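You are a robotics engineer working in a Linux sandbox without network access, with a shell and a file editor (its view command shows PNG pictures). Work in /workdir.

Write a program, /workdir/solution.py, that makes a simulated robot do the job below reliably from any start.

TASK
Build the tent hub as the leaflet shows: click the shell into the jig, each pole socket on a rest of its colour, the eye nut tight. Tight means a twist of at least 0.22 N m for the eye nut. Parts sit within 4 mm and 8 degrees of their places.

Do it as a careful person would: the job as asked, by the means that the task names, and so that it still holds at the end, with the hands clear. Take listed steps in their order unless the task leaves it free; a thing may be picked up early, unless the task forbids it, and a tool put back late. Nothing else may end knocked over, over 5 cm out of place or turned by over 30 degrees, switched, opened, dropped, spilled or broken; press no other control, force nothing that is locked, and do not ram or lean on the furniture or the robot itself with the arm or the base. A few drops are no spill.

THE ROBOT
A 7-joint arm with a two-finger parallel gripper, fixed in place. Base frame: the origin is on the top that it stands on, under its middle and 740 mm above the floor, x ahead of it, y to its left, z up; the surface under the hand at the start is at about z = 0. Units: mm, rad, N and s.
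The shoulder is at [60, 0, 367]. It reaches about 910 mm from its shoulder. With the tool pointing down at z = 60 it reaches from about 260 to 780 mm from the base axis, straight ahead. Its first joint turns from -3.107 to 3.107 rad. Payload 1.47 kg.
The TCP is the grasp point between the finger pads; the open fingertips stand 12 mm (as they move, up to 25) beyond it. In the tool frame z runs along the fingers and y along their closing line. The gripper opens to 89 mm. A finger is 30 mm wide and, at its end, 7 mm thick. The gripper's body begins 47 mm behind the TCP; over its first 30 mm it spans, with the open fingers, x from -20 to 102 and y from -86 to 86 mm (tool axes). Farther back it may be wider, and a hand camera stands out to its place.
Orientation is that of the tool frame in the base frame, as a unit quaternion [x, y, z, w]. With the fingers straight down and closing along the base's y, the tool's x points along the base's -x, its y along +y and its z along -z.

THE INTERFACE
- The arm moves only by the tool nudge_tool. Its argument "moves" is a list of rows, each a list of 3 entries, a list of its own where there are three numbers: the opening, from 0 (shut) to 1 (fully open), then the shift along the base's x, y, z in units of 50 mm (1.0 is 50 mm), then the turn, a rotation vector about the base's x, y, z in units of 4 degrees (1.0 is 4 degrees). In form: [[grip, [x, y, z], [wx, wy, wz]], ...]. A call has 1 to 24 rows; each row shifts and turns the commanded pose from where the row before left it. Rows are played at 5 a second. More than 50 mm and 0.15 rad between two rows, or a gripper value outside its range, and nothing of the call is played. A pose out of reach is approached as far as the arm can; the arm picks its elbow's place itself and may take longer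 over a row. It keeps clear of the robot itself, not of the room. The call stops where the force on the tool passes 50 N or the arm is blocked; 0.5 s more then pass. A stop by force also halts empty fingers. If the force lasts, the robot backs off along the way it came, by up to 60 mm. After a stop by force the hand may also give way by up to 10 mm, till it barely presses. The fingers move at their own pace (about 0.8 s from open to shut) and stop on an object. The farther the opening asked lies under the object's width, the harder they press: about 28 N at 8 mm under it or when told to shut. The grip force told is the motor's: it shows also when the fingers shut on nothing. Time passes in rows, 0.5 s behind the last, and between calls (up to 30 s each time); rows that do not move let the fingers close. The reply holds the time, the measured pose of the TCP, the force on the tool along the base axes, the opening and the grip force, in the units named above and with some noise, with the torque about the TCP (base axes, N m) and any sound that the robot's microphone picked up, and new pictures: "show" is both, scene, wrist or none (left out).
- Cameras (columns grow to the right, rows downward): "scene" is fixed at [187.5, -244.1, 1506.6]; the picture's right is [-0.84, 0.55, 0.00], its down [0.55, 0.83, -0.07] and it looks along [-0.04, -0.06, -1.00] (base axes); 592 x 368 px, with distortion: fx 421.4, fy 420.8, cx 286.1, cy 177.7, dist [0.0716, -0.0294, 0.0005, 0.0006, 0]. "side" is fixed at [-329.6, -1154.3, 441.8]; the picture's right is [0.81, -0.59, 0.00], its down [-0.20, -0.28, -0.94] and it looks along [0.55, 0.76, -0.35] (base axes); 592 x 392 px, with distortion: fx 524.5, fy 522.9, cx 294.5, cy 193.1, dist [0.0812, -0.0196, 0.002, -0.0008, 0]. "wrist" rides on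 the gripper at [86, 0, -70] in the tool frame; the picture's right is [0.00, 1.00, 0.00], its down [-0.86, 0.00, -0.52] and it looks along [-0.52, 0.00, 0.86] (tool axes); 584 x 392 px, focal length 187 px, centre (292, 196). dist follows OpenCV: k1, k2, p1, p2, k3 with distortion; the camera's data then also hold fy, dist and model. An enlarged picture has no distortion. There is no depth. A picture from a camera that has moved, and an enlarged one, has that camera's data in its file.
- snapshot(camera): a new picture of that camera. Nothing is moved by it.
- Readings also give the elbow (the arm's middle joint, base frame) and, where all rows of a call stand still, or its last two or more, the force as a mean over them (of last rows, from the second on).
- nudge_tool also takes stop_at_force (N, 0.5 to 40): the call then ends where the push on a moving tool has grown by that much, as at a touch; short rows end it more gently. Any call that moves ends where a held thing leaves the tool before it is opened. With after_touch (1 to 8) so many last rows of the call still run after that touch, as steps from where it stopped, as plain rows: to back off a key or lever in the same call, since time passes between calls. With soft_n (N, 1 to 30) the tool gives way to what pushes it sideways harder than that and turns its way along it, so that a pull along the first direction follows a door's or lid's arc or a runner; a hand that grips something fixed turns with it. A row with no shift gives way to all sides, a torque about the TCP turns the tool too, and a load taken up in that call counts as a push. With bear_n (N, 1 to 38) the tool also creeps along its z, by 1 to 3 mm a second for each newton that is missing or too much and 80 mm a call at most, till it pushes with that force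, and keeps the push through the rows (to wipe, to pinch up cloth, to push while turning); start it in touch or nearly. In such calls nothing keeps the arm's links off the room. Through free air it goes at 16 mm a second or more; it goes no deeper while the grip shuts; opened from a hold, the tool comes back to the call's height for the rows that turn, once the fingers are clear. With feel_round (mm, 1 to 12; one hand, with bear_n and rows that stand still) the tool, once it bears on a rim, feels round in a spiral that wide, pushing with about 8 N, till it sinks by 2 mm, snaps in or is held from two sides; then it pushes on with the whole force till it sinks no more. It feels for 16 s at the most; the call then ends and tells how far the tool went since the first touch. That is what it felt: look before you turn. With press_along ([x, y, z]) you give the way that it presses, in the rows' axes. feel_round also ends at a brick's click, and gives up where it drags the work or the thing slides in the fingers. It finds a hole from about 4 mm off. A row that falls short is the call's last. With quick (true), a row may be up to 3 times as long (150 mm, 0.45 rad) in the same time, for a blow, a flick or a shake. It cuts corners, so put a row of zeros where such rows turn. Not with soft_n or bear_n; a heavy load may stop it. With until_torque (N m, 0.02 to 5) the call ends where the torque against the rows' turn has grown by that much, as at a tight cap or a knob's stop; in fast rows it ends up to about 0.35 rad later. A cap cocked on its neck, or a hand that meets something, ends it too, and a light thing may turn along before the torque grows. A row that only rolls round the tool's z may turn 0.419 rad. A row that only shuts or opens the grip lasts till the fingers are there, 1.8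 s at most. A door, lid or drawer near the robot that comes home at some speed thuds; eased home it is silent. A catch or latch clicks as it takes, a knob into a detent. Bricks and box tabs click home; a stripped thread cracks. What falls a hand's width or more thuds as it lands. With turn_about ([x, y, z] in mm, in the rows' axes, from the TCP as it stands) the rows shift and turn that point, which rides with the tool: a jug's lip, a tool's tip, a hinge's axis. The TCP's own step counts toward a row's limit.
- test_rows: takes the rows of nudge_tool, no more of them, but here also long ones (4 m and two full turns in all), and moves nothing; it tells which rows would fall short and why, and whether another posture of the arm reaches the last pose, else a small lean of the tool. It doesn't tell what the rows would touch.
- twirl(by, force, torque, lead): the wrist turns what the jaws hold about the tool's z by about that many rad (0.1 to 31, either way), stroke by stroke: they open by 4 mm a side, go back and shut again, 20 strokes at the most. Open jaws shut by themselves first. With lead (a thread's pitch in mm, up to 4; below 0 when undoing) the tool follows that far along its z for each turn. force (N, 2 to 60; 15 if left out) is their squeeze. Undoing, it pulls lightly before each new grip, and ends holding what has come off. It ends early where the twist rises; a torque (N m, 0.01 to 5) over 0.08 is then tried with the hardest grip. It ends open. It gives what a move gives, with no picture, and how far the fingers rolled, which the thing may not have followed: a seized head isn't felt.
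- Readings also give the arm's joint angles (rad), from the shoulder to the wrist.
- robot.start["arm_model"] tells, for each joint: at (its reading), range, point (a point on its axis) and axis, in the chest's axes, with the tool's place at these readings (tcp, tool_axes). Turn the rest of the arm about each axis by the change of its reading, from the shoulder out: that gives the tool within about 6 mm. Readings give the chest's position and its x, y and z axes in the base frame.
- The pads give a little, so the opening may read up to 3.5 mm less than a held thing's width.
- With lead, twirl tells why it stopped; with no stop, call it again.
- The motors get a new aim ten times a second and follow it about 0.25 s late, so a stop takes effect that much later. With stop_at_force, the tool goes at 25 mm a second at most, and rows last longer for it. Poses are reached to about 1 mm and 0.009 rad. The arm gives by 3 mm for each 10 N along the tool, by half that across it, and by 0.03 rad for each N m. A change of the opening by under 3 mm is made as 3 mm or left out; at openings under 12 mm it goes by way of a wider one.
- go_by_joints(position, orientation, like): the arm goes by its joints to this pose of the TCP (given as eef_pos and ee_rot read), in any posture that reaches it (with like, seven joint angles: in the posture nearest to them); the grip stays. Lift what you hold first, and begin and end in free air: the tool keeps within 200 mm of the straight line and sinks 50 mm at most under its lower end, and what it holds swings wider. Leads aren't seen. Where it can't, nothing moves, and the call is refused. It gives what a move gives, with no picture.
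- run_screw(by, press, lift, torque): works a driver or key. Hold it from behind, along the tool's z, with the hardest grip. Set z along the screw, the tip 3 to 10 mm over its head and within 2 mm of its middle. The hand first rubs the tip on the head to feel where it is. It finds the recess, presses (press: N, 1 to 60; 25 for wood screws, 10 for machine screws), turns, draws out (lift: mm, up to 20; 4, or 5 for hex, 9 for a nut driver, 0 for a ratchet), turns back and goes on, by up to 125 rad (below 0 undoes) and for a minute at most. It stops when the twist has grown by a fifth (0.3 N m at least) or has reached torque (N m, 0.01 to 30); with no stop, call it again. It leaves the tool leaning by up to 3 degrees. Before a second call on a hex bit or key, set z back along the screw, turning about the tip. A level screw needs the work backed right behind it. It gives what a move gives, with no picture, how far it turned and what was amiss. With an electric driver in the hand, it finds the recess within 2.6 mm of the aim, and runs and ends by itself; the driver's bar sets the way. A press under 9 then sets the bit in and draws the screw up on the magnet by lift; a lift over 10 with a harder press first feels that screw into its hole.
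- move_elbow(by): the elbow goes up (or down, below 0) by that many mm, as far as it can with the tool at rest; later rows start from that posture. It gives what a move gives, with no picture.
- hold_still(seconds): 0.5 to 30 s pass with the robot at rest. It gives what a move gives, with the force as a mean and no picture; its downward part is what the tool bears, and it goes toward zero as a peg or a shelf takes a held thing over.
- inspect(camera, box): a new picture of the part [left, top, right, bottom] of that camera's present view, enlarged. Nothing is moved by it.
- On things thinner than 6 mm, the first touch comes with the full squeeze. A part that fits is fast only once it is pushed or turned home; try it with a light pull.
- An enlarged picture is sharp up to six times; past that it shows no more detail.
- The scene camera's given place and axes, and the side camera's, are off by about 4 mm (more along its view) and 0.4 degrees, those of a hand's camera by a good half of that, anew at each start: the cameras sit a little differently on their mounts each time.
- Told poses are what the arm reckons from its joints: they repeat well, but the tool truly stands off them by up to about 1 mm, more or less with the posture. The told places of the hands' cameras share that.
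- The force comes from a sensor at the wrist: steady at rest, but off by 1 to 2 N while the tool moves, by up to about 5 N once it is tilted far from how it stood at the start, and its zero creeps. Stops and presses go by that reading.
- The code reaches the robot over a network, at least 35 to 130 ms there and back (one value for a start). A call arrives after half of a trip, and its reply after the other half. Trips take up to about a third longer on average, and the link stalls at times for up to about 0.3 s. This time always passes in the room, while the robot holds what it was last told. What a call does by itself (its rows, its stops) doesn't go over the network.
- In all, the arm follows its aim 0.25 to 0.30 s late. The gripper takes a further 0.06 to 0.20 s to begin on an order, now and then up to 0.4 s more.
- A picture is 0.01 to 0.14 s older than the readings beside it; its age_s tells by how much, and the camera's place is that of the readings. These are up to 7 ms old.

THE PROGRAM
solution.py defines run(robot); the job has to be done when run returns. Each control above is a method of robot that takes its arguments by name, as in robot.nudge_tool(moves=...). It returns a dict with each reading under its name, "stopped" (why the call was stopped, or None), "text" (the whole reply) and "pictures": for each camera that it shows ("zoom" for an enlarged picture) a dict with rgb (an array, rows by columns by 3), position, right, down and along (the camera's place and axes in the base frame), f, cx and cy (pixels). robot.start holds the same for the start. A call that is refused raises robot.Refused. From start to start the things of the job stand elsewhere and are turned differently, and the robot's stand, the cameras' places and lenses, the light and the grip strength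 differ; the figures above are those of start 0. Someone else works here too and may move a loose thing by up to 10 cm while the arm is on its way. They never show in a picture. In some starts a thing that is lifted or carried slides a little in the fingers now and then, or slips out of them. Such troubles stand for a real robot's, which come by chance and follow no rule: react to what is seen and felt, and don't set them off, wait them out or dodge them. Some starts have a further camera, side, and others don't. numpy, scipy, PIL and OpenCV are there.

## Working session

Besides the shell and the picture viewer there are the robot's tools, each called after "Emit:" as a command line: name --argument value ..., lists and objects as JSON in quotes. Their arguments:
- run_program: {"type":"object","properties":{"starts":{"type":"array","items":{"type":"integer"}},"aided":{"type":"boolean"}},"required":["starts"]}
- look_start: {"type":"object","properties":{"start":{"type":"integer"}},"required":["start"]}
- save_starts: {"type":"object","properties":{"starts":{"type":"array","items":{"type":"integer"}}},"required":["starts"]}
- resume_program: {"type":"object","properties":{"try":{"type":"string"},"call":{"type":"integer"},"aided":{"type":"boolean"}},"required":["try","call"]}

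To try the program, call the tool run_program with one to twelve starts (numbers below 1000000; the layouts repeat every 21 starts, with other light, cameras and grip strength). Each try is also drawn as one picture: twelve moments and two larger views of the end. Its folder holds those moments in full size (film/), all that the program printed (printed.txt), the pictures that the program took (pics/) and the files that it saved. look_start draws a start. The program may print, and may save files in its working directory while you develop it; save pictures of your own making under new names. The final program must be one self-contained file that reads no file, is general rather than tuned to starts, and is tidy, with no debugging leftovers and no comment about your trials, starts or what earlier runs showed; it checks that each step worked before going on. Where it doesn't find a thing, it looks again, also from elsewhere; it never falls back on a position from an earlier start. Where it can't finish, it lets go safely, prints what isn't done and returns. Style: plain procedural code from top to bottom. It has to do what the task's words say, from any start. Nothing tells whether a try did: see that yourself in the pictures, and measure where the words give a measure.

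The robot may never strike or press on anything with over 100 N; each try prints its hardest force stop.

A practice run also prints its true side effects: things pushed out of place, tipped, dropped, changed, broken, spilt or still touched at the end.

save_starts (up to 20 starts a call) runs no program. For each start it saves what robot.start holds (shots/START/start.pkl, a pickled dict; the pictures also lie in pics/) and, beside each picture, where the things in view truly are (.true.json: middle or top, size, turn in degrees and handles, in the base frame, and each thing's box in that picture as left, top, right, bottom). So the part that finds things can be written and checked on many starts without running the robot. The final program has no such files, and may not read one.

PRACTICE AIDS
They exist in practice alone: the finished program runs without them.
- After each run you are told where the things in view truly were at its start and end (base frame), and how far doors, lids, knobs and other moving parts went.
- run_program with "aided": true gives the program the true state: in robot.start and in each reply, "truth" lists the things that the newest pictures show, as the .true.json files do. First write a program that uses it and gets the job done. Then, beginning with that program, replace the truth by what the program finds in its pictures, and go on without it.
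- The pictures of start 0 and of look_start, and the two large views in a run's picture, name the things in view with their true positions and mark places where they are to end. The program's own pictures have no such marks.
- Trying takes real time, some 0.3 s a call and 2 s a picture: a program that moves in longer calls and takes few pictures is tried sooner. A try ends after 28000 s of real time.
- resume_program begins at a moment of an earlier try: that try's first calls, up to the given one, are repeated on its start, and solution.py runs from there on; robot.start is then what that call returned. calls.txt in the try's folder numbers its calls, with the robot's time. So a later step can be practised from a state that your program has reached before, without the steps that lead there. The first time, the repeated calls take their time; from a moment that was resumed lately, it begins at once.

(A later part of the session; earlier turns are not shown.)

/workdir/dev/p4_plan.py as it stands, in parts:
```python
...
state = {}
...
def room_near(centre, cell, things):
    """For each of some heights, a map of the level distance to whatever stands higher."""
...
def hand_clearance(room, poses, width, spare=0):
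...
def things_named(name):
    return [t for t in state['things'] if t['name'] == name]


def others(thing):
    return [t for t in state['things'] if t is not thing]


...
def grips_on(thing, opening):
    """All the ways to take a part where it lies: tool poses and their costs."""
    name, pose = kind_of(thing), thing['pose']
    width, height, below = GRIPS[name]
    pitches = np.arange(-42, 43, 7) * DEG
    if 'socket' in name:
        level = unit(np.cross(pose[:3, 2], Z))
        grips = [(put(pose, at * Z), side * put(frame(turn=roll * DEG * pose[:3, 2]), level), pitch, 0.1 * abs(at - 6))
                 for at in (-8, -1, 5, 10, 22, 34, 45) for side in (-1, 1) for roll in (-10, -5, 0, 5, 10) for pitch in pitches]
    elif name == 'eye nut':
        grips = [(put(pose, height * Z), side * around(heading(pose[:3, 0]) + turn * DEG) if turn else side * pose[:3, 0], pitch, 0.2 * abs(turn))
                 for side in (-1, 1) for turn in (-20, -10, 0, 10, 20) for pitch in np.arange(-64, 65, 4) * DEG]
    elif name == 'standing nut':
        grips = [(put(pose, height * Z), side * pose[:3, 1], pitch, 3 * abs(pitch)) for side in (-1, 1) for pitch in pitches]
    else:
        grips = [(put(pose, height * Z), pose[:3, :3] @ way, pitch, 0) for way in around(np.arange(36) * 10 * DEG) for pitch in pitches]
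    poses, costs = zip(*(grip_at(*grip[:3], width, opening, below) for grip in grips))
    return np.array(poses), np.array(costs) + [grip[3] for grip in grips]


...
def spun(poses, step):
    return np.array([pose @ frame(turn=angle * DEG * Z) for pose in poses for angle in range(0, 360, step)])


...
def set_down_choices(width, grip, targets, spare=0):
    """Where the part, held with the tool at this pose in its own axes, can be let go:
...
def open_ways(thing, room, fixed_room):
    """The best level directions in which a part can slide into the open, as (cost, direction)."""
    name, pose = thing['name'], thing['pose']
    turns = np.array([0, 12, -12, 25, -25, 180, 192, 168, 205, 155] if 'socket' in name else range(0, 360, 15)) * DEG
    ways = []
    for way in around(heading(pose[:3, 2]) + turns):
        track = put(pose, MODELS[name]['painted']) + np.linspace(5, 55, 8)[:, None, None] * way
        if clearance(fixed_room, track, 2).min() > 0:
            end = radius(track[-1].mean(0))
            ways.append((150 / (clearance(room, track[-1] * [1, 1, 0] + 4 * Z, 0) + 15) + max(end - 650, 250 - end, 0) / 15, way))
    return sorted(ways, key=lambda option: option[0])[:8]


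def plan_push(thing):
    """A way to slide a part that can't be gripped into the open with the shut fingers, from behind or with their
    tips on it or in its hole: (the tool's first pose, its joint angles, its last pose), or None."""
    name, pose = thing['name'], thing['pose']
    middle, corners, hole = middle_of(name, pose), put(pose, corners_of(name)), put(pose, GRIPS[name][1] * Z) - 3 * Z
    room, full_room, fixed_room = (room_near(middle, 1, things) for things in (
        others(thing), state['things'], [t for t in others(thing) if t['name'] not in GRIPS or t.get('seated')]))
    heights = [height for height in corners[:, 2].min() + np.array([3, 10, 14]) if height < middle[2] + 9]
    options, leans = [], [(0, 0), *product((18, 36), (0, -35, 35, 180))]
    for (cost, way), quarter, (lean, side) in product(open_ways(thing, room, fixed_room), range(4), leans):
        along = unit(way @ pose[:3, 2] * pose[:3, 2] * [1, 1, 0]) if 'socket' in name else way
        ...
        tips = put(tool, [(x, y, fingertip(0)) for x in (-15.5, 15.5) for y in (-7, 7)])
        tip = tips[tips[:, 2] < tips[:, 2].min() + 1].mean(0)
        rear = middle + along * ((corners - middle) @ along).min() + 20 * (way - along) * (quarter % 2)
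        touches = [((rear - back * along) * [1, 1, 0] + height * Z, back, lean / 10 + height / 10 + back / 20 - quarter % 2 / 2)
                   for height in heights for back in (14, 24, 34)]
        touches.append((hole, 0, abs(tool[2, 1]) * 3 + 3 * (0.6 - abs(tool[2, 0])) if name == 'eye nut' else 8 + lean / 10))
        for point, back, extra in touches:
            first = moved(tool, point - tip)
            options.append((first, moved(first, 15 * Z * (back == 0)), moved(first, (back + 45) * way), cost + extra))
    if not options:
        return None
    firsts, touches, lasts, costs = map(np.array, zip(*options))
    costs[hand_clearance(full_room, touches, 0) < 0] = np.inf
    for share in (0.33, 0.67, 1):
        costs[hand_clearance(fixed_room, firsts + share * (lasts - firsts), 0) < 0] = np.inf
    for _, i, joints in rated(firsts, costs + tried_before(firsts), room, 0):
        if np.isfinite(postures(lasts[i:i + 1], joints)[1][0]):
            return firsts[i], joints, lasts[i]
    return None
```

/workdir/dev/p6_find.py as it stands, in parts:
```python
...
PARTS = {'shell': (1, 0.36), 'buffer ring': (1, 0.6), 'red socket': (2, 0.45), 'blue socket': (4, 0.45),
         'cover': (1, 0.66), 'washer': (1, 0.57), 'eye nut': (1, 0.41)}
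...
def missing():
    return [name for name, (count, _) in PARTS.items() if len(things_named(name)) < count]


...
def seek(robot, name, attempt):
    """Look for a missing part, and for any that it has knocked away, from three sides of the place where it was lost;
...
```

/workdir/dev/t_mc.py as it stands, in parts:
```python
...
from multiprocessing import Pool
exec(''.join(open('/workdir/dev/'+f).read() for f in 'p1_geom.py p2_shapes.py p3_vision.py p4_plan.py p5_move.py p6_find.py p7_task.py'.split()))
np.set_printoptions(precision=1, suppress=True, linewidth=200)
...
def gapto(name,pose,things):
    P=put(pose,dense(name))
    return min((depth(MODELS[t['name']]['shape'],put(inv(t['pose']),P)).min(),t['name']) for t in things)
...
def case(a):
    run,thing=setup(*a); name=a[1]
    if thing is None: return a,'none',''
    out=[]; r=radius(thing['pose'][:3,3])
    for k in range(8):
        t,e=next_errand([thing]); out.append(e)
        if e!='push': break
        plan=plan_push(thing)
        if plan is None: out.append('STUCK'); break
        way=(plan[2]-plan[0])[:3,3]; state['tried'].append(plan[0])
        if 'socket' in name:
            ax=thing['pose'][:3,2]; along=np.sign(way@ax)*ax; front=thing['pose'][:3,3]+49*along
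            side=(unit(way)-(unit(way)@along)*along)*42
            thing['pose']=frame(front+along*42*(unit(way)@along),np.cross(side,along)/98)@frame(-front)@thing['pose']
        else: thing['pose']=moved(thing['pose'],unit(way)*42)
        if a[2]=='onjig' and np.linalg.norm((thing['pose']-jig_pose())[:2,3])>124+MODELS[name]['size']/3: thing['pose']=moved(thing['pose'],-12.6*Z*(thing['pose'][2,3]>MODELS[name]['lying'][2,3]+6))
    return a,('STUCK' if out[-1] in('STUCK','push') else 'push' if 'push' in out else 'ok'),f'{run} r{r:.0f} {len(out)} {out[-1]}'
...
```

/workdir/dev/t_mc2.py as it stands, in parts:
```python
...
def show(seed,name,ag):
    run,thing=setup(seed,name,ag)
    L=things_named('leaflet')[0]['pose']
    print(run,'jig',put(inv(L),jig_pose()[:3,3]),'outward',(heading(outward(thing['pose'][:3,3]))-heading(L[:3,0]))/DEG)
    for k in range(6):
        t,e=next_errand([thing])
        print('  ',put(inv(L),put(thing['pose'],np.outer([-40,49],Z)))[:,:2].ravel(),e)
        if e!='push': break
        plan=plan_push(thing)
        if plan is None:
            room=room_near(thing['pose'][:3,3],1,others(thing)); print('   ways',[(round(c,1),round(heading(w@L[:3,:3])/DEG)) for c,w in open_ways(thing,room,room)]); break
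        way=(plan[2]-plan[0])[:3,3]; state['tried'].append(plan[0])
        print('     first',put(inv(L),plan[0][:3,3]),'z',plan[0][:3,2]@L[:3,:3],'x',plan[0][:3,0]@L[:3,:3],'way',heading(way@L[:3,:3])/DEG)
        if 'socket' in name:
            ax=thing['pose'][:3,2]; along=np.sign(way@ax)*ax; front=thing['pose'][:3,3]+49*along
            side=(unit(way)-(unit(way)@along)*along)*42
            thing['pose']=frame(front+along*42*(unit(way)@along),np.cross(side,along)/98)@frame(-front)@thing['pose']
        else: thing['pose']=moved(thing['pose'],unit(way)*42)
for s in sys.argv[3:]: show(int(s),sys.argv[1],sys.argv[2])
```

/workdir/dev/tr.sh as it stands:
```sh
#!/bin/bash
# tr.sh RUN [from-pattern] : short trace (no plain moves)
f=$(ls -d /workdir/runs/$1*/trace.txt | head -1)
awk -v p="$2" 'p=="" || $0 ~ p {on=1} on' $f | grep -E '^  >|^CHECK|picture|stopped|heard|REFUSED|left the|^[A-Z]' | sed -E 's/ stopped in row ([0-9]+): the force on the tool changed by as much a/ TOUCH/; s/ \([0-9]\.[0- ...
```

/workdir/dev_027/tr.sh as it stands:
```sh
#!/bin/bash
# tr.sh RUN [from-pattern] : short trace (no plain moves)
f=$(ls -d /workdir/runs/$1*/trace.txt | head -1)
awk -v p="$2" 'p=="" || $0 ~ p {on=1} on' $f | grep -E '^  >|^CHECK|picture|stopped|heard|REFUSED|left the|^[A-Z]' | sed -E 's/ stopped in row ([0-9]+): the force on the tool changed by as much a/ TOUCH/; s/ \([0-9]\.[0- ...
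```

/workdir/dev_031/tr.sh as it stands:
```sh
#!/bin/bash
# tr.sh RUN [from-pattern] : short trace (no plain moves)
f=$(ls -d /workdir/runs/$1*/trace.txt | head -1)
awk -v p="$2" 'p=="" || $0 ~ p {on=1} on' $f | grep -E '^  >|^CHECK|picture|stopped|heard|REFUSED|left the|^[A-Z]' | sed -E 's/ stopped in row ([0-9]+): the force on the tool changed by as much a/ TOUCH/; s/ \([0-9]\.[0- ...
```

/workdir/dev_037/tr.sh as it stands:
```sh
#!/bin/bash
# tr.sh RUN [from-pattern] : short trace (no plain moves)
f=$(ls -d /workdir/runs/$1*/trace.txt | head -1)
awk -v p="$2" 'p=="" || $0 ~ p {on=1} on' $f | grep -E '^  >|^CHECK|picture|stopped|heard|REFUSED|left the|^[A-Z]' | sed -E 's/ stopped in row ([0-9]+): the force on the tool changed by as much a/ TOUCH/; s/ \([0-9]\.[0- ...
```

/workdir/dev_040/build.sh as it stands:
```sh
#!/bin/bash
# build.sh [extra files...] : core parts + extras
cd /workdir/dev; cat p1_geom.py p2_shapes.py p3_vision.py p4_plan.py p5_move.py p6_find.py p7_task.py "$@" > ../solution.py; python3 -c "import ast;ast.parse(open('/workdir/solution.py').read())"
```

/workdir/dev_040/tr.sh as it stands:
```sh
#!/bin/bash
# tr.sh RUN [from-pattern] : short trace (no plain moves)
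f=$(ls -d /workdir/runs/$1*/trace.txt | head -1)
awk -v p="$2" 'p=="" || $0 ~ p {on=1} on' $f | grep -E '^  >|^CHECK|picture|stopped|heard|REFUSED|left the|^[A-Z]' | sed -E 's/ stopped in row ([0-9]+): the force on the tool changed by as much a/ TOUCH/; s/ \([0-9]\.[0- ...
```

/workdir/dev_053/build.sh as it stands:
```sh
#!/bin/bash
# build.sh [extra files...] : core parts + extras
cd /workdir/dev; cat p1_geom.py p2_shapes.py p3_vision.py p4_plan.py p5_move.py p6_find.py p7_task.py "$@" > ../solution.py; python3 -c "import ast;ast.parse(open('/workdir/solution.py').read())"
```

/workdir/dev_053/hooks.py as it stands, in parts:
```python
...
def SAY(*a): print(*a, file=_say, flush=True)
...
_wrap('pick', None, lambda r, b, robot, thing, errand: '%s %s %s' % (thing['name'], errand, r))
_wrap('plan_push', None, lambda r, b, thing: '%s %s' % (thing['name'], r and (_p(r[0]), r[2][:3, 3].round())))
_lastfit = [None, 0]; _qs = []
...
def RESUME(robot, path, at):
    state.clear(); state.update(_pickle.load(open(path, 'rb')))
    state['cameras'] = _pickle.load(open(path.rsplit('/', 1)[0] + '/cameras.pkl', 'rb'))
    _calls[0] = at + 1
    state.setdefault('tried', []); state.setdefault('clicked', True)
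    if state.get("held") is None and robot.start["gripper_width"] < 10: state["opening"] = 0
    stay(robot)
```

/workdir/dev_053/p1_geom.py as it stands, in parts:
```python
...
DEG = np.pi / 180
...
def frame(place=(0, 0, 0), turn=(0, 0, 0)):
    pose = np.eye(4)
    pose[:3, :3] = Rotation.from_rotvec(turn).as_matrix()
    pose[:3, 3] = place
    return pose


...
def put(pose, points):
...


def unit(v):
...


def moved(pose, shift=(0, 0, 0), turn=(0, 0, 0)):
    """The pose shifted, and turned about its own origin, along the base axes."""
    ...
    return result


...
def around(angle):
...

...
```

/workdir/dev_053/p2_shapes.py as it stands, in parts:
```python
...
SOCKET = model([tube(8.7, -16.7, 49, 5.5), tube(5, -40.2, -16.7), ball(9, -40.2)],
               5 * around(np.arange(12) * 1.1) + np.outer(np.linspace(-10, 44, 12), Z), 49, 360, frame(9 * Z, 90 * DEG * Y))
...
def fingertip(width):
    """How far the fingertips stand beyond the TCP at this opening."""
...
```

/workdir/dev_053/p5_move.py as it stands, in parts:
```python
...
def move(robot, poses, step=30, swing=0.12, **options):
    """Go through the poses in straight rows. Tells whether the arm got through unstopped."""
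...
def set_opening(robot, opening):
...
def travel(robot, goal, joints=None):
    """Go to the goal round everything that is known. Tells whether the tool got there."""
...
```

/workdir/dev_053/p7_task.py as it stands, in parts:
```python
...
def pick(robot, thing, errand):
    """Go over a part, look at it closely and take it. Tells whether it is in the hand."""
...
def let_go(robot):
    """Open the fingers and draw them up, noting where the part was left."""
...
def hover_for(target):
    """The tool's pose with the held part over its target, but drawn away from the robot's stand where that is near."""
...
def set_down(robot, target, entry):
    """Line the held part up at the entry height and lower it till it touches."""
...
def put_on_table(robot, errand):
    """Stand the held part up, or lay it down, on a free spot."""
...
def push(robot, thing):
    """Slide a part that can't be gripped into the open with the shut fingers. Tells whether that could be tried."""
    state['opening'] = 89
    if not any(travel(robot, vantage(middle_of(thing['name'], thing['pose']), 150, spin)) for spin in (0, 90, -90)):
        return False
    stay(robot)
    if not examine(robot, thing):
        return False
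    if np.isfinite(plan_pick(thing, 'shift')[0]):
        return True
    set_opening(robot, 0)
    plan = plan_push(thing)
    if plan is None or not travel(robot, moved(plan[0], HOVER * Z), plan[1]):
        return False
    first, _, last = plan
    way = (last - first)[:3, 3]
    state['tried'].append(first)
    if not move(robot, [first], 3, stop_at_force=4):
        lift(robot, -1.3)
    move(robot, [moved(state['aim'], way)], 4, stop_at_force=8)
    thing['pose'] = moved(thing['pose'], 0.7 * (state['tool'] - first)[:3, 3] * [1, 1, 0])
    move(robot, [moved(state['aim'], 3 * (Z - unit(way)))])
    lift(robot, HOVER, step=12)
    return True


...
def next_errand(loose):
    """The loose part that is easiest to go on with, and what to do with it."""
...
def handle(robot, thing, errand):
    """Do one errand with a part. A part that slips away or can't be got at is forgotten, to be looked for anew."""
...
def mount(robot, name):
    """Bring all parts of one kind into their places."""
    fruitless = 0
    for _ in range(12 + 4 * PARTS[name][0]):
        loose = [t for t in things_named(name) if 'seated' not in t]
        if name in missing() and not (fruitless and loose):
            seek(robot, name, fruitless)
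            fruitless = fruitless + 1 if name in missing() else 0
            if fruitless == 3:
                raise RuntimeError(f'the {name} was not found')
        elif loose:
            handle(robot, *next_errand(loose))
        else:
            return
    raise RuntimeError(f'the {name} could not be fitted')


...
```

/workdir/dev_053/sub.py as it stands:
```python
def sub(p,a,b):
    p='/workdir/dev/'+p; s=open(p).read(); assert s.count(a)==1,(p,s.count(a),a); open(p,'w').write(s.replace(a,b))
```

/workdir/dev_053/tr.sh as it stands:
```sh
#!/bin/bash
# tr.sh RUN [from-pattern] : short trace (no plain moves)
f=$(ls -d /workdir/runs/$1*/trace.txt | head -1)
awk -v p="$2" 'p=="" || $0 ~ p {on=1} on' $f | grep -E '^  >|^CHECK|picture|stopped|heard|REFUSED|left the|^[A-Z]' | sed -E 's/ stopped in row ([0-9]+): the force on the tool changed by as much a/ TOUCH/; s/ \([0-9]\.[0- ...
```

```bash
cd /workdir/dev; python3 - <<'E'
from sub import sub
sub('p4_plan.py',"np.linspace(5, 55, 8)","np.linspace(15, 55, 7)")
sub('t_mc.py',"""        else: thing['pose']=moved(thing['pose'],unit(way)*42)
""","""            L=things_named('leaflet')[0]['pose']
            while gapto(name,moved(thing['pose'],0.6*Z),things_named('leaflet'))[0]<-1: thing['pose']=moved(thing['pose'],-L[:3,1])
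        else: thing['pose']=moved(thing['pose'],unit(way)*42)
""")
E
export OMP_NUM_THREADS=1; time python3 t_mc.py 24 'blue socket' leaflet; python3 t_mc2.py 'eye nut' onjig 6 8 11
cat > x27.py <<'E'
def run(robot):
    RESUME(robot, '/workdir/runs/053_start97/cp195.pkl', 195)
    L = frame([487, 567, 0], 10.2 * DEG * Z) @ frame(-98 * Y)
    things_named('leaflet')[0]['pose'] = L
    handle(robot, *next_errand([t for t in things_named('blue socket') if 'seated' not in t]))
    SAY('---- second test')
    for x, turn in ((-120, 0), (-110, 180)):
        thing = [t for t in things_named('blue socket') if 'seated' not in t]
        thing = thing[0] if thing else things_named('blue socket')[-1]
        thing.pop('seated', None)
        assert pick(robot, thing, 'shift')
        poses = spun([L @ frame([x, -34, 0], turn * DEG * Z) @ SOCKET['lying']], 5)
        choices = set_down_choices(state['held_width'], state['grip'], (poses, np.zeros(len(poses)), room_near(poses[0, :3, 3], 1, others(thing))))
        _, target, joints = choices[0]
        travel(robot, hover_for(target), joints)
        set_down(robot, target, 12)
        let_go(robot)
        set_opening(robot, 0)
        tool = L @ frame([x, -34 - 9 - 16 - 6, 4 + fingertip(0)]) @ frame(turn=-np.pi / 2 * Z) @ frame(turn=np.pi * X)
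        tool = L @ frame([x, -34 - 9 - 7 - 8, 5 + fingertip(0)]) @ frame(turn=np.pi * X)
        tool = moved(tool, 4 * Z, 20 * DEG * L[:3, 0])
        tool = moved(tool, -9 * L[:3, 1])
        assert travel(robot, moved(tool, 40 * Z))
        move(robot, [tool], 3, stop_at_force=4)
        move(robot, [moved(tool, 34 * L[:3, 1])], 1.5, stop_at_force=2.5)
        move(robot, [moved(state['aim'], -6 * L[:3, 1]), moved(state['aim'], -6 * L[:3, 1] + 60 * Z)], 6)
        thing['pose'] = moved(thing['pose'], 24 * L[:3, 1])
        SAY('---- placed')
        mount(robot, 'blue socket')
E
./build.sh x27.py hooks.py; sed -n 193,198p ../runs/053_start97/calls.txt;  grep -E "^(194|195|196) " ../runs/053_start97/trace.txt | cut -c1-100
```

```text
('blue socket', 'leaflet') {'push': 24} [] pushes [1, 2, 1, 1, 1, 3, 1, 2, 3, 1, 2, 2, 1, 1, 1, 1, 1, 2, 1, 1, 1, 2, 1, 2]
053_start100 jig [  57.9 -199.6    0.1] outward 24.795289073532068
   [  65.5 -336.5   68.5 -250.2] push
     first [  61.6 -270.    45.2] z [-0.3 -0.1 -1. ] x [ 0.8  0.4 -0.3] way -62.00769176743543
   [  85.2 -373.6   88.2 -287.3] shift
053_start100 jig [  57.9 -199.6    0.1] outward 37.06356713755304
   [ -69.9 -285.9   -1.5 -233.3] push
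     first [ -16.1 -244.3   46.1] z [ 0.5  0.4 -0.8] x [0.6 0.5 0.6] way -142.41200132977806
   [-103.2 -311.5  -34.8 -258.9] shift
050_start92 jig [  15.5 -197.2   -0.5] outward 24.28248716566359
   [ 156.  -164.5   70.1 -173.5] push
     first [  85.2 -173.7   45.5] z [ 0.5  0.3 -0.8] x [0.8 0.3 0.6] way 21.014769953877792
   [ 195.2 -149.5  109.4 -158.5] shift
193 353.4 s nudge_tool
194 355.0 s nudge_tool
195 355.0 s inspect
196 357.5 s nudge_tool
197 360.4 s go_by_joints
198 361.2 s nudge_tool
194 nudge 5  t355 [411.  357.7 107. ] F [-0.1, 0.1, 0.0] T -0.01 w 26.0 0.1   
195 picture 40 wrist zoom 2.7
196 nudge 2  t358 [410.2 357.5 166.5] F [-0.4, 0.1, 0.1] T -0.01 w 88.4 0.1   
real	0m45.438s
user	1m20.251s
sys	0m5.683s
```

```bash
cd /workdir/dev; cat > x27.py <<'E'
def run(robot):
    RESUME(robot, '/workdir/runs/053_start97/cp195.pkl', 195)
    L = frame([487, 567, 0], 10.2 * DEG * Z) @ frame(-98 * Y)
    things_named('leaflet')[0]['pose'] = L
    def free():
        for _ in range(8):
            if missing(): seek(robot, 'blue socket', 0); continue
            thing, errand = next_errand([t for t in things_named('blue socket') if 'seated' not in t])
            if errand == 'push': handle(robot, thing, errand)
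            elif pick(robot, thing, 'shift'): return thing
        raise RuntimeError('stuck')
    for x, turn in ((-130, 0), (-110, 180), (130, 180)):
        thing = free()
        poses = spun([L @ frame([x, -34, 0], turn * DEG * Z) @ SOCKET['lying']], 5)
        choices = set_down_choices(state['held_width'], state['grip'], (poses, np.zeros(len(poses)), room_near(poses[0, :3, 3], 1, others(thing))))
        _, target, joints = choices[0]
        travel(robot, hover_for(target), joints)
        set_down(robot, target, 12)
        let_go(robot)
        set_opening(robot, 0)
        tool = L @ frame([x, -34 - 9 - 7 - 8, 5 + fingertip(0)]) @ frame(turn=np.pi * X)
        tool = moved(tool, 4 * Z - 9 * L[:3, 1], 20 * DEG * L[:3, 0])
        assert travel(robot, moved(tool, 40 * Z))
        move(robot, [tool], 3, stop_at_force=4)
        move(robot, [moved(tool, 34 * L[:3, 1])], 1.5, stop_at_force=2.5)
        move(robot, [moved(state['aim'], -6 * L[:3, 1]), moved(state['aim'], -6 * L[:3, 1] + 60 * Z)], 6)
        thing['pose'] = moved(thing['pose'], 24 * L[:3, 1])
        SAY('PLACED')
    mount(robot, 'blue socket')
E
./build.sh x27.py hooks.py
```

```text
(no output)
```

Emit:
resume_program --try "053_start97" --call 195

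```text
start 97: the program crashed; ended at 371 s after 10 calls; force stops 0; side effects: hub pole1 is still touched; picture: runs/054_start97/film.png
truly, at the start (base frame, mm): buffer ring middle [780.0, 203.0, 9.0], turned 167.0 degrees; blue pole socket middle [-21.0, 344.0, 9.0], turned 34.0 degrees; blue pole socket middle [108.0, 421.0, 9.0], turned -10.0 degrees; blue pole socket middle [403.0, 92.0, 9.0], turned 139.0 degrees; blue pole socket middle [220.0, 250.0, 17.0], turned -174.0 degrees; red pole socket middle [258.0, 305.0, 17.0], turned 7.0 degrees; red pole socket middle [429.0, 127.0, 9.0], turned -3.0 degrees; hub cover middle [741.0, 311.0, 9.0], turned -46.0 degrees; thick washer middle [603.0, 395.0, 4.0], turned 39.0 degrees; hub shell middle [662.0, 148.0, 33.0], turned 60.0 degrees; eye nut middle [578.0, 375.0, 10.0], turned -149.0 degrees
truly, at the end (base frame, mm): buffer ring middle [450.0, 290.0, 26.0], turned -165.0 degrees; blue pole socket middle [519.0, 290.0, 26.0], turned 0.0 degrees; blue pole socket middle [313.0, 427.0, 44.0], turned -176.0 degrees; blue pole socket middle [382.0, 289.0, 26.0], turned 180.0 degrees; blue pole socket middle [416.0, 350.0, 26.0], turned 120.0 degrees; red pole socket middle [415.0, 230.0, 26.0], turned -120.0 degrees; red pole socket middle [484.0, 230.0, 26.0], turned -60.0 degrees; hub cover middle [741.0, 311.0, 9.0], turned -46.0 degrees; thick washer middle [603.0, 395.0, 4.0], turned 39.0 degrees; hub shell middle [450.0, 290.0, 38.0], turned 60.0 degrees; eye nut middle [578.0, 375.0, 10.0], turned -149.0 degrees; socket rest middle [172.0, 294.0, 9.0], turned -4.0 degrees; leaflet middle [487.0, 567.0, 133.0], turned 10.0 degrees
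Traceback (most recent call last):
  File "solution.py", line 1800, in run
    _run(_Robot(robot))
    ~~~~^^^^^^^^^^^^^^^
  File "solution.py", line 1697, in run
    _, target, joints = choices[0]
                        ~~~~~~~^^^
IndexError: list index out of range
```

```bash
cd /workdir/dev; python3 - <<'E'
s=open('x27.py').read()
s=s.replace("-34","-44").replace("others(thing))))","others(thing))), -3)").replace("34 * L","44 * L").replace("24 * L","34 * L")
s=s.replace("for x, turn in ((-130, 0), (-110, 180), (130, 180)):\n        thing = free()\n","for x, turn in ((-150, 180), (-140, 0), (130, 180)):\n        thing = free()\n")
s=s.replace("        _, target, joints = choices[0]\n","        if not choices:\n            SAY('NO CHOICE'); put_on_table(robot, 'shift'); continue\n        _, target, joints = choices[0]\n")
open('x27.py','w').write(s)
E
./build.sh x27.py hooks.py
```

```text
(no output)
```

Emit:
resume_program --try "053_start97" --call 195

```text
start 97: the program crashed; ended at 917 s after 267 calls; force stops 0; side effects: none; picture: runs/055_start97/film.png
truly, at the start (base frame, mm): buffer ring middle [780.0, 203.0, 9.0], turned 167.0 degrees; blue pole socket middle [-21.0, 344.0, 9.0], turned 34.0 degrees; blue pole socket middle [108.0, 421.0, 9.0], turned -10.0 degrees; blue pole socket middle [403.0, 92.0, 9.0], turned 139.0 degrees; blue pole socket middle [220.0, 250.0, 17.0], turned -174.0 degrees; red pole socket middle [258.0, 305.0, 17.0], turned 7.0 degrees; red pole socket middle [429.0, 127.0, 9.0], turned -3.0 degrees; hub cover middle [741.0, 311.0, 9.0], turned -46.0 degrees; thick washer middle [603.0, 395.0, 4.0], turned 39.0 degrees; hub shell middle [662.0, 148.0, 33.0], turned 60.0 degrees; eye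 nut middle [578.0, 375.0, 10.0], turned -149.0 degrees
truly, at the end (base frame, mm): buffer ring middle [450.0, 290.0, 26.0], turned -165.0 degrees; blue pole socket middle [519.0, 290.0, 26.0], turned 0.0 degrees; blue pole socket middle [634.0, 485.0, 9.0], turned -167.0 degrees; blue pole socket middle [382.0, 289.0, 26.0], turned 180.0 degrees; blue pole socket middle [417.0, 349.0, 26.0], turned 120.0 degrees; red pole socket middle [415.0, 230.0, 26.0], turned -120.0 degrees; red pole socket middle [484.0, 230.0, 26.0], turned -60.0 degrees; hub cover middle [741.0, 311.0, 9.0], turned -46.0 degrees; thick washer middle [603.0, 395.0, 4.0], turned 39.0 degrees; hub shell middle [450.0, 290.0, 38.0], turned 60.0 degrees; eye nut middle [578.0, 375.0, 10.0], turned -149.0 degrees; leaflet middle [487.0, 567.0, 133.0], turned 10.0 degrees
Traceback (most recent call last):
  File "solution.py", line 1802, in run
    _run(_Robot(robot))
    ~~~~^^^^^^^^^^^^^^^
  File "solution.py", line 1712, in run
    mount(robot, 'blue socket')
    ~~~~~^^^^^^^^^^^^^^^^^^^^^^
  File "solution.py", line 1645, in mount
    raise RuntimeError(f'the {name} could not be fitted')
RuntimeError: the blue socket could not be fitted
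```

```bash
cd /workdir; W=150 dev/tr.sh 055_start97 | grep -vE "socket rest|examine_held" | cut -c1-150 | head -100
```

```text
  > plan_pick blue socket seat cost inf False op None
  > plan_pick blue socket shift cost 8.4 [270.6 425.2  30.8] tilt 14.0 yaw 3.3 op 29.8
  > plan_pick blue socket shift cost 8.4 [270.6 425.2  30.8] tilt 14.0 yaw 3.3 op 29.8
[p0]   > refit blue socket q 0.54 [313.1 427.8   9.1] tilt 89.5 yaw -176.8 moved [0.4 0.2 0. ]
  > plan_pick blue socket shift cost 7.1 [271.1 425.5  30.8] tilt 14.0 yaw 3.2 op 29.8
206 nudge 4  t371 [272.2 424.3  65.2] F [-0.1, 0.0, 0.2] T -0.01 w 13.2 0.0  stopped in row 4: the held thing left the tool; the commande 
  > pick blue socket shift True
214 nudge 7 {'stop_at_force': 4} t381 [323.6 391.3  28.9] F [-0.4, 0.0, 0.7] T 0.0 w 13.6 0.1  TOUCH 
  > set_down left -0.8 part [363.8 401.    8.2] tilt 89.9 yaw -169.8 target [364.5 400.7   9. ] tilt 90.0 yaw -169.8
220 nudge 14 {'stop_at_force': 4} t390 [371.4 367.4  53.3] F [0.1, 0.5, 0.7] T 0.01 w 0.0 20.3  TOUCH 
221 nudge 24 {'stop_at_force': 2.5} t392 [371.1 367.5  53.3] F [-0.3, 0.3, 0.4] T 0.01 w 0.0 19.5  TOUCH 
PLACED
  > plan_pick blue socket seat cost inf False op None
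  > plan_pick blue socket shift cost inf False op None
CHECKPOINT handle blue socket call 222
[p1]   > refit blue socket q 0.29 [299.3 427.3   9. ] tilt 90.0 yaw 10.0 moved [-58.5  -7.2   0.8]
  > plan_pick blue socket shift cost inf False op None
  > plan_push blue socket ('[237.  407.7  27.9] tilt 0.0 yaw -80.0', array([294., 392.,  28.]))
  > plan_pick blue socket seat cost 5.4 [344.9 413.7  30.7] tilt 10.0 yaw 10.0 op 29.8
  > plan_pick blue socket shift cost 5.6 [344.9 413.7  30.7] tilt 10.0 yaw 10.0 op 29.8
[p2]   > refit blue socket q 0.58 [315.5 427.5   9. ] tilt 90.0 yaw -176.8 moved [-23.9  10.9  -0. ]
  > plan_pick blue socket shift cost 16.0 [265.8 424.7  31.2] tilt 42.0 yaw 3.2 op 29.8
[p3]   > refit blue socket q 0.65 [315.  427.6   9. ] tilt 90.0 yaw -176.8 moved [-0.5  0.2 -0. ]
  > plan_pick blue socket shift cost 10.6 [272.9 425.3  30.3] tilt 14.0 yaw -176.8 op 24.3
[p4]   > refit blue socket q 0.63 [315.3 427.6   9. ] tilt 90.0 yaw -176.9 moved [ 0.4 -0.  -0. ]
  > pick blue socket shift True
260 nudge 7 {'stop_at_force': 4} t460 [417.5 409.9  43.5] F [2.2, 2.5, -1.1] T 0.03 w 18.0 17.9  TOUCH 
  > set_down left 12.6 part [374.7 403.2  21.6] tilt 89.8 yaw 10.3 target [374.4 402.5   9. ] tilt 90.0 yaw 10.2
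266 nudge 14 {'stop_at_force': 4} t469 [380.9 368.6  57.5] F [-0.4, -0.2, 0.3] T 0.03 w 0.0 21.7  TOUCH 
267 nudge 24 {'stop_at_force': 2.5} t470 [381.2 370.1  57.9] F [-0.3, 0.3, -0.1] T 0.02 w 0.0 21.8  TOUCH 
PLACED
  > plan_pick blue socket seat cost inf False op None
  > plan_pick blue socket shift cost inf False op None
CHECKPOINT handle blue socket call 268
[p5]   > refit blue socket q 0.50 [372.7 410.1   9. ] tilt 90.0 yaw 11.8 moved [  4.  -26.6 -12.6]
  > plan_pick blue socket shift cost 9.9 [361.  405.6  31.9] tilt 14.8 yaw 13.0 op 24.3
  > plan_pick blue socket seat cost inf False op None
  > plan_pick blue socket shift cost 9.9 [361.  405.6  31.9] tilt 14.8 yaw 13.0 op 24.3
  > plan_pick blue socket shift cost 9.9 [361.  405.6  31.9] tilt 14.8 yaw 13.0 op 24.3
[p6]   > refit blue socket q 0.52 [372.7 410.1   9. ] tilt 90.0 yaw 11.2 moved [ 0.  0. -0.]
  > plan_pick blue socket shift cost 8.4 [361.  405.8  31.9] tilt 14.8 yaw 12.5 op 24.3
  > pick blue socket shift True
  > set_down left 0.4 part [641.  450.5   9.4] tilt 90.0 yaw -169.8 target [640.1 450.3   9. ] tilt 90.0 yaw -169.8
PLACED
  > plan_pick blue socket seat cost inf False op None
  > plan_pick blue socket shift cost inf False op None
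CHECKPOINT handle blue socket call 293
[p7]   > refit blue socket q 0.55 [634.2 481.5   9. ] tilt 90.0 yaw -169.8 moved [-0.7 -2.4 -0.4]
  > refit washer q 0.68 [602.  394.4  -0.1] tilt 0.3 yaw -0.6 moved [-0.8  2.  -0. ]
  > plan_pick blue socket shift cost inf False op None
  > plan_push blue socket ('[699.  484.1  33.2] tilt 36.0 yaw -74.8', array([651., 450.,  33.]))
  > plan_pick blue socket seat cost 5.0 [595.6 455.1  29.1] tilt 5.0 yaw 10.2 op 29.8
CHECKPOINT handle blue socket call 302
  > plan_pick blue socket seat cost 5.0 [595.6 455.1  29.1] tilt 5.0 yaw 10.2 op 29.8
[p8]   > refit blue socket q 0.48 [628.6 482.    9. ] tilt 90.0 yaw -171.2 moved [28.4 24.3  0. ]
  > refit eye nut q 0.36 [590.9 351.2  15. ] tilt 75.9 yaw 123.2 moved [ 1.6  2.2 -0. ]
  > refit washer q 0.57 [602.7 394.1  -0.1] tilt 0.3 yaw -0.4 moved [ 0.7 -0.3 -0. ]
  > plan_pick blue socket seat cost inf False op None
  > pick blue socket seat False
  > plan_pick blue socket seat cost inf False op None
  > plan_pick blue socket shift cost inf False op None
CHECKPOINT handle blue socket call 305
[p9]   > refit blue socket q 0.57 [626.6 483.    9. ] tilt 90.0 yaw -171.3 moved [-2.  1. -0.]
  > refit washer q 0.68 [602.1 394.7  -0.1] tilt 0.3 yaw -0.9 moved [-0.6  0.6 -0. ]
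  > plan_pick blue socket shift cost inf False op None
  > plan_push blue socket ('[692.  483.7  44.2] tilt 36.0 yaw -76.6', array([643., 451.,  44.]))
  > plan_pick blue socket seat cost 6.0 [587.3 455.6  30.7] tilt 10.0 yaw 8.7 op 29.8
CHECKPOINT handle blue socket call 314
  > plan_pick blue socket seat cost 6.0 [587.3 455.6  30.7] tilt 10.0 yaw 8.7 op 29.8
[p10]   > refit blue socket q 0.50 [628.7 482.1   9. ] tilt 90.0 yaw -171.2 moved [37.1 21.9  0. ]
  > refit eye nut q 0.45 [591.7 352.4  16.4] tilt 78.6 yaw 122.1 moved [0.8 1.2 1.3]
  > refit washer q 0.57 [602.8 394.2  -0.1] tilt 0.3 yaw -1.0 moved [ 0.6 -0.5 -0. ]
  > plan_pick blue socket seat cost inf False op None
  > pick blue socket seat False
  > plan_pick blue socket seat cost inf False op None
  > plan_pick blue socket shift cost inf False op None
CHECKPOINT handle blue socket call 317
[p11]   > refit blue socket q 0.56 [626.8 482.7   9. ] tilt 90.0 yaw -171.2 moved [-2.   0.7 -0. ]
  > refit washer q 0.69 [602.3 394.4  -0.1] tilt 0.3 yaw -1.5 moved [-0.5  0.2 -0. ]
  > plan_pick blue socket shift cost inf False op None
  > plan_push blue socket ('[692.2 483.6  33.2] tilt 36.0 yaw 103.6', array([643., 451.,  33.]))
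  > plan_pick blue socket seat cost 5.8 [588.1 454.7  30.7] tilt 10.0 yaw 8.8 op 29.8
CHECKPOINT handle blue socket call 326
  > plan_pick blue socket seat cost 5.8 [588.1 454.7  30.7] tilt 10.0 yaw 8.8 op 29.8
[p12]   > refit blue socket q 0.53 [621.8 482.2   9. ] tilt 90.0 yaw -172.0 moved [29.3 23.  -0. ]
  > refit eye nut q 0.47 [591.6 352.3  16.4] tilt 78.7 yaw 122.1 moved [-0.1 -0.2 -0. ]
  > refit washer q 0.59 [602.8 394.   -0.1] tilt 0.3 yaw -1.5 moved [ 0.5 -0.4 -0. ]
  > plan_pick blue socket seat cost inf False op None
  > pick blue socket seat False
  > plan_pick blue socket seat cost inf False op None
  > plan_pick blue socket shift cost inf False op None
CHECKPOINT handle blue socket call 329
[p13]   > refit blue socket q 0.54 [620.  482.5   9. ] tilt 90.0 yaw -171.9 moved [-1.8  0.3 -0. ]
  > refit washer q 0.67 [602.2 394.4  -0.1] tilt 0.3 yaw -2.2 moved [-0.6  0.4 -0. ]
  > plan_pick blue socket shift cost inf False op None
  > plan_push blue socket ('[685.7 482.4  33.1] tilt 36.0 yaw -77.3', array([636., 450.,  33.]))
  > plan_pick blue socket seat cost 6.1 [580.8 455.2  30.7] tilt 10.0 yaw 8.1 op 29.8
CHECKPOINT handle blue socket call 338
  > plan_pick blue socket seat cost 6.1 [580.8 455.2  30.7] tilt 10.0 yaw 8.1 op 29.8
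[p14]   > refit blue socket q 0.54 [616.8 482.    9. ] tilt 90.0 yaw -171.3 moved [31.6 22.3  0. ]
```

```bash
cd /workdir/dev; python3 - <<'E'
from sub import sub
sub('p4_plan.py',"moved(first, (back + 45) * way), cost + extra))","moved(first, back * along), moved(first, back * along + 45 * way), cost + extra))")
sub('p4_plan.py',"""    firsts, touches, lasts, costs = map(np.array, zip(*options))
    costs[hand_clearance(full_room, touches, 0) < 0] = np.inf
    for share in (0.33, 0.67, 1):
        costs[hand_clearance(fixed_room, firsts + share * (lasts - firsts), 0) < 0] = np.inf
""","""    firsts, touches, bends, lasts, costs = map(np.array, zip(*options))
    costs[hand_clearance(full_room, touches, 0) < 0] = np.inf
    for share in (0, 0.5, 1):
        costs[hand_clearance(fixed_room, bends + share * (lasts - bends), 0) < 0] = np.inf
""")
sub('p4_plan.py',"return firsts[i], joints, lasts[i]","return firsts[i], joints, bends[i], lasts[i]")
sub('p4_plan.py',"(the tool's first pose, its joint angles, its last pose), or None.","(the tool's first pose, its joint angles, two further poses), or None.")
sub('p7_task.py',"""    first, _, last = plan
    way = (last - first)[:3, 3]
""","""    first, _, bend, last = plan
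    way = (last - bend)[:3, 3]
""")
sub('p7_task.py',"move(robot, [moved(state['aim'], way)], 4, stop_at_force=8)","move(robot, [pose + state['aim'] - first for pose in (bend, last)], 4, stop_at_force=8)")
sub('p7_task.py',"0.7 * (state['tool'] - first)[:3, 3] * [1, 1, 0])","0.7 * (state['tool'] - bend)[:3, 3] * [1, 1, 0])")
sub('hooks.py',"r[2][:3, 3].round())))","r[2][:3, 3].round(), r[3][:3, 3].round())))")
sub('t_mc.py',"way=(plan[2]-plan[0])","way=(plan[3]-plan[2])")
E
grep -n "PLACED" -A3 ../runs/055_start97/trace.txt | tail -5 | cut -c1-100; grep -E "^29[0-4] " ../runs/055_start97/trace.txt | cut -c1-100; sed -n 288,296p ../runs/055_start97/calls.txt;  head -3 ../runs/055_start97/calls.txt
```

```text
--
134:PLACED
135-  > plan_pick blue socket seat cost inf False op None (0.5s)
136-  > plan_pick blue socket shift cost inf False op None (0.5s)
137-CHECKPOINT handle blue socket call 293
290 nudge 14 {'stop_at_force': 4} t516 [647.2 417.1  33.6] F [-0.2, 0.4, -0.1] T 0.02 w 0.0 21.8   
291 nudge 24 {'stop_at_force': 2.5} t521 [640.3 451.9  33.5] F [-0.5, 0.4, -0.5] T 0.01 w 0.0 21.3  
292 nudge 6 {'stop_at_force': 2.5} t523 [638.9 460.2  33.5] F [-0.2, 0.3, -0.2] T 0.01 w 0.0 21.4   
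293 nudge 11  t526 [640.1 454.3  93.2] F [-0.3, 0.4, -0.3] T 0.01 w 0.0 21.2   
294 go_by   t529 [520.3 385.2 150.6] F [-0.3, 0.3, -0.3] T -0.02 w 0.0 22.0 [ 0.7   0.56 -0.01  2.26
288 512.1 s go_by_joints
289 515.5 s nudge_tool
290 520.9 s nudge_tool
291 522.7 s nudge_tool
292 525.5 s nudge_tool
293 529.0 s go_by_joints
294 530.5 s nudge_tool
295 530.6 s inspect
296 533.2 s nudge_tool
1 1.2 s nudge_tool
2 1.2 s inspect
3 1.3 s inspect
```

```bash
cd /workdir/dev; cat > x28.py <<'E'
def run(robot):
    RESUME(robot, '/workdir/runs/055_start97/cp293.pkl', 292)
    mount(robot, 'blue socket')
E
./build.sh x28.py hooks.py
```

```text
(no output)
```

Emit:
resume_program --try "055_start97" --call 292

```text
start 97: the program ran to its end; ended at 760 s after 113 calls; force stops 0; side effects: none; picture: runs/056_start97/film.png
truly, at the start (base frame, mm): buffer ring middle [780.0, 203.0, 9.0], turned 167.0 degrees; blue pole socket middle [-21.0, 344.0, 9.0], turned 34.0 degrees; blue pole socket middle [108.0, 421.0, 9.0], turned -10.0 degrees; blue pole socket middle [403.0, 92.0, 9.0], turned 139.0 degrees; blue pole socket middle [220.0, 250.0, 17.0], turned -174.0 degrees; red pole socket middle [258.0, 305.0, 17.0], turned 7.0 degrees; red pole socket middle [429.0, 127.0, 9.0], turned -3.0 degrees; hub cover middle [741.0, 311.0, 9.0], turned -46.0 degrees; thick washer middle [603.0, 395.0, 4.0], turned 39.0 degrees; hub shell middle [662.0, 148.0, 33.0], turned 60.0 degrees; eye nut middle [578.0, 375.0, 10.0], turned -149.0 degrees
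truly, at the end (base frame, mm): buffer ring middle [450.0, 290.0, 26.0], turned -165.0 degrees; blue pole socket middle [519.0, 290.0, 26.0], turned 0.0 degrees; blue pole socket middle [485.0, 350.0, 26.0], turned 60.0 degrees; blue pole socket middle [382.0, 289.0, 26.0], turned 180.0 degrees; blue pole socket middle [417.0, 348.0, 26.0], turned 120.0 degrees; red pole socket middle [415.0, 230.0, 26.0], turned -120.0 degrees; red pole socket middle [484.0, 230.0, 26.0], turned -60.0 degrees; hub cover middle [741.0, 311.0, 9.0], turned -46.0 degrees; thick washer middle [603.0, 395.0, 4.0], turned 39.0 degrees; hub shell middle [450.0, 290.0, 38.0], turned 60.0 degrees; eye nut middle [578.0, 375.0, 10.0], turned -149.0 degrees; leaflet middle [487.0, 567.0, 133.0], turned 10.0 degrees; socket rest middle [172.0, 294.0, 9.0], turned -4.0 degrees
```

```bash
cd /workdir; W=170 dev/tr.sh 056_start97 | grep -vE "socket rest|examine_held|refit (washer|eye)" | cut -c1-170 | head -70; grep -E "stop_at_force': 8" runs/056_start97/trace.txt | cut -c1-160
```

```text
  > plan_pick blue socket seat cost inf False op None
  > plan_pick blue socket shift cost inf False op None
CHECKPOINT handle blue socket call 294
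[p0]   > refit blue socket q 0.53 [643.5 483.8   9. ] tilt 90.0 yaw 7.2 moved [ 8.5 -0.1 -0.4]
  > plan_pick blue socket shift cost inf False op None
  > plan_push blue socket ('[706.9 489.4  40.1] tilt 36.0 yaw 1.5', array([693., 488.,  40.]), array([655., 464.,  40.]))
  > plan_pick blue socket seat cost 6.1 [621.9 464.2  30.7] tilt 10.0 yaw 7.2 op 29.8
CHECKPOINT handle blue socket call 303
  > plan_pick blue socket seat cost 6.1 [621.9 464.2  30.7] tilt 10.0 yaw 7.2 op 29.8
[p1]   > refit blue socket q 0.51 [601.1 475.9   9. ] tilt 90.0 yaw 3.2 moved [-15.4   8.5  -0. ]
  > plan_pick blue socket seat cost inf False op None
  > pick blue socket seat False
  > plan_pick blue socket seat cost inf False op None
  > plan_pick blue socket shift cost inf False op None
CHECKPOINT handle blue socket call 306
[p2]   > refit blue socket q 0.54 [599.6 476.1   9. ] tilt 90.0 yaw 3.3 moved [-1.5  0.3  0. ]
  > plan_pick blue socket shift cost inf False op None
  > plan_push blue socket ('[663.9 470.9  28.8] tilt 18.0 yaw -86.6', array([650., 470.,  29.]), array([610., 449.,  29.]))
  > plan_pick blue socket seat cost 8.1 [582.1 457.8  30.2] tilt 10.0 yaw 3.3 op 24.3
CHECKPOINT handle blue socket call 315
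  > plan_pick blue socket seat cost 8.1 [582.1 457.8  30.2] tilt 10.0 yaw 3.3 op 24.3
[p3]   > refit blue socket q 0.56 [565.3 470.7   9. ] tilt 90.0 yaw 5.0 moved [-6.5  9.7  0. ]
  > plan_pick blue socket seat cost inf False op None
  > pick blue socket seat False
  > plan_pick blue socket seat cost inf False op None
  > plan_pick blue socket shift cost inf False op None
CHECKPOINT handle blue socket call 318
[p4]   > refit blue socket q 0.55 [564.  470.7   9. ] tilt 90.0 yaw 5.0 moved [-1.3  0.   0. ]
  > plan_pick blue socket shift cost inf False op None
  > plan_push blue socket ('[628.5 467.4  28.8] tilt 18.0 yaw -84.9', array([615., 466.,  29.]), array([576., 444.,  29.]))
  > plan_pick blue socket seat cost 8.1 [547.1 452.4  30.2] tilt 10.0 yaw 5.0 op 24.3
CHECKPOINT handle blue socket call 327
  > plan_pick blue socket seat cost 8.1 [547.1 452.4  30.2] tilt 10.0 yaw 5.0 op 24.3
[p5]   > refit blue socket q 0.54 [532.9 466.1   9. ] tilt 90.0 yaw 6.1 moved [-3.9 10.9 -0. ]
  > plan_pick blue socket seat cost inf False op None
  > pick blue socket seat False
  > plan_pick blue socket seat cost inf False op None
  > plan_pick blue socket shift cost inf False op None
CHECKPOINT handle blue socket call 330
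[p6]   > refit blue socket q 0.58 [532.1 465.8   9. ] tilt 90.0 yaw 6.1 moved [-0.9 -0.3  0. ]
  > plan_pick blue socket shift cost inf False op None
  > plan_push blue socket ('[597.5 464.3  34.9] tilt 0.0 yaw -83.9', array([584., 463.,  35.]), array([545., 440.,  35.]))
  > plan_pick blue socket seat cost 7.1 [515.6 446.8  30.7] tilt 10.0 yaw 6.1 op 29.8
CHECKPOINT handle blue socket call 339
  > plan_pick blue socket seat cost 7.1 [515.6 446.8  30.7] tilt 10.0 yaw 6.1 op 29.8
[p7]   > refit blue socket q 0.51 [488.5 456.1   9. ] tilt 90.0 yaw 2.8 moved [-16.8   6.5  -0. ]
  > plan_pick blue socket seat cost inf False op None
  > pick blue socket seat False
  > plan_pick blue socket seat cost inf False op None
  > plan_pick blue socket shift cost inf False op None
CHECKPOINT handle blue socket call 342
[p8]   > refit blue socket q 0.56 [488.4 455.4   9. ] tilt 90.0 yaw 2.7 moved [-0.1 -0.7 -0. ]
  > plan_pick blue socket shift cost inf False op None
  > plan_push blue socket ('[553.6 450.   27.9] tilt 0.0 yaw -87.3', array([540., 449.,  28.]), array([500., 428.,  28.]))
  > plan_pick blue socket seat cost 8.4 [465.4 437.2  30.2] tilt 10.0 yaw 2.7 op 24.3
CHECKPOINT handle blue socket call 351
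  > plan_pick blue socket seat cost 8.4 [465.4 437.2  30.2] tilt 10.0 yaw 2.7 op 24.3
[p9]   > refit blue socket q 0.48 [443.5 445.5   9. ] tilt 90.0 yaw -0.1 moved [-16.7   4.8  -0. ]
  > plan_pick blue socket seat cost inf False op None
  > pick blue socket seat False
  > plan_pick blue socket seat cost inf False op None
  > plan_pick blue socket shift cost 10.8 [471.8 441.2  33.2] tilt 17.1 yaw 2.4 op 24.3
CHECKPOINT handle blue socket call 354
  > plan_pick blue socket shift cost 10.8 [471.8 441.2  33.2] tilt 17.1 yaw 2.4 op 24.3
[p10]   > refit blue socket q 0.50 [443.4 445.7   9. ] tilt 90.0 yaw 0.1 moved [-0.1  0.3 -0. ]
  > plan_pick blue socket shift cost 10.9 [488.1 443.7  33.2] tilt 28.4 yaw 2.7 op 24.3
  > pick blue socket shift True
368 nudge 7 {'stop_at_force': 4} t690 [683.2 105.3  33.1] F [-0.6, 0.7, -0.1] T -0.01 w 18.0 17.7  TOUCH 
  > set_down left 0.0 part [661.3 146.1   9. ] tilt 89.8 yaw -60.0 target [661.  145.9   9. ] tilt 90.0 yaw -60.0
  > plan_pick blue socket seat cost 2.5 [663.8 141.8  27.3] tilt 0.0 yaw -60.0 op 29.8
301 nudge 16 {'stop_at_force': 8} t546 [655.4 463.2  39.5] F [-0.3, 0.4, -0.3] T -0.02 w 0.0 22.6   
313 nudge 16 {'stop_at_force': 8} t574 [611.4 447.7  29.6] F [-0.4, 0.0, -0.4] T 0.01 w 0.0 22.5   
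325 nudge 16 {'stop_at_force': 8} t603 [576.8 443.3  28.9] F [-0.5, 0.1, -0.4] T 0.0 w 0.0 19.7   
337 nudge 16 {'stop_at_force': 8} t631 [546.3 438.8  35.4] F [-0.6, 0.2, -0.4] T 0.0 w 0.0 21.6   
349 nudge 16 {'stop_at_force': 8} t659 [500.4 427.5  28. ] F [-0.6, 0.4, -0.5] T 0.01 w 0.0 19.1   
367 nudge 5 {'stop_at_force': 8} t688 [683.3 105.1  45.4] F [-0.9, 1.1, -0.8] T 0.0 w 18.0 17.8   
402 nudge 4 {'stop_at_force': 8} t754 [488.3 353.4  69.1] F [-0.4, 0.2, -0.7] T 0.02 w 18.0 17.9   
```

```bash
cd /workdir/dev; python3 - <<'E'
from sub import sub
sub('p4_plan.py',"""        grips = [(put(pose, height * Z), pose[:3, :3] @ way, pitch, 0) for way in around(np.arange(36) * 10 * DEG) for pitch in pitches]
""","""        grips = [(put(pose, height * Z + aside * np.cross(way, Z)), pose[:3, :3] @ way, pitch, abs(aside) / 3)
                 for way in around(np.arange(36) * 10 * DEG) for pitch, aside in [*product(pitches, [0]), (0, -8), (0, 8)]]
""")
sub('p7_task.py',"range(12 + 4 * PARTS[name][0])","range(20 + 4 * PARTS[name][0])")
E
export OMP_NUM_THREADS=1; time python3 t_mc.py 20 'washer,eye nut' leaflet,jig,onjig
```

```text
('washer', 'leaflet') {'ok': 20} [] pushes []
('washer', 'jig') {'ok': 20} [] pushes []
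('washer', 'onjig') {'ok': 13, 'push': 7} [] pushes [1, 1, 1, 1, 1, 1, 1]
('eye nut', 'leaflet') {'push': 11, 'ok': 9} [] pushes [1, 1, 1, 1, 2, 1, 1, 1, 1, 1, 1]
('eye nut', 'jig') {'ok': 12, 'push': 8} [] pushes [1, 1, 1, 1, 1, 1, 1, 1]
('eye nut', 'onjig') {'ok': 10, 'push': 4, 'STUCK': 6} [(6, 'start100 r434 3 STUCK'), (8, 'start100 r361 3 STUCK'), (11, 'start92 r581 3 STUCK'), (13, 'start99 r447 3 STUCK')] pushes [1, 1, 1, 1]
real	1m27.693s
user	2m43.577s
sys	0m6.799s
```

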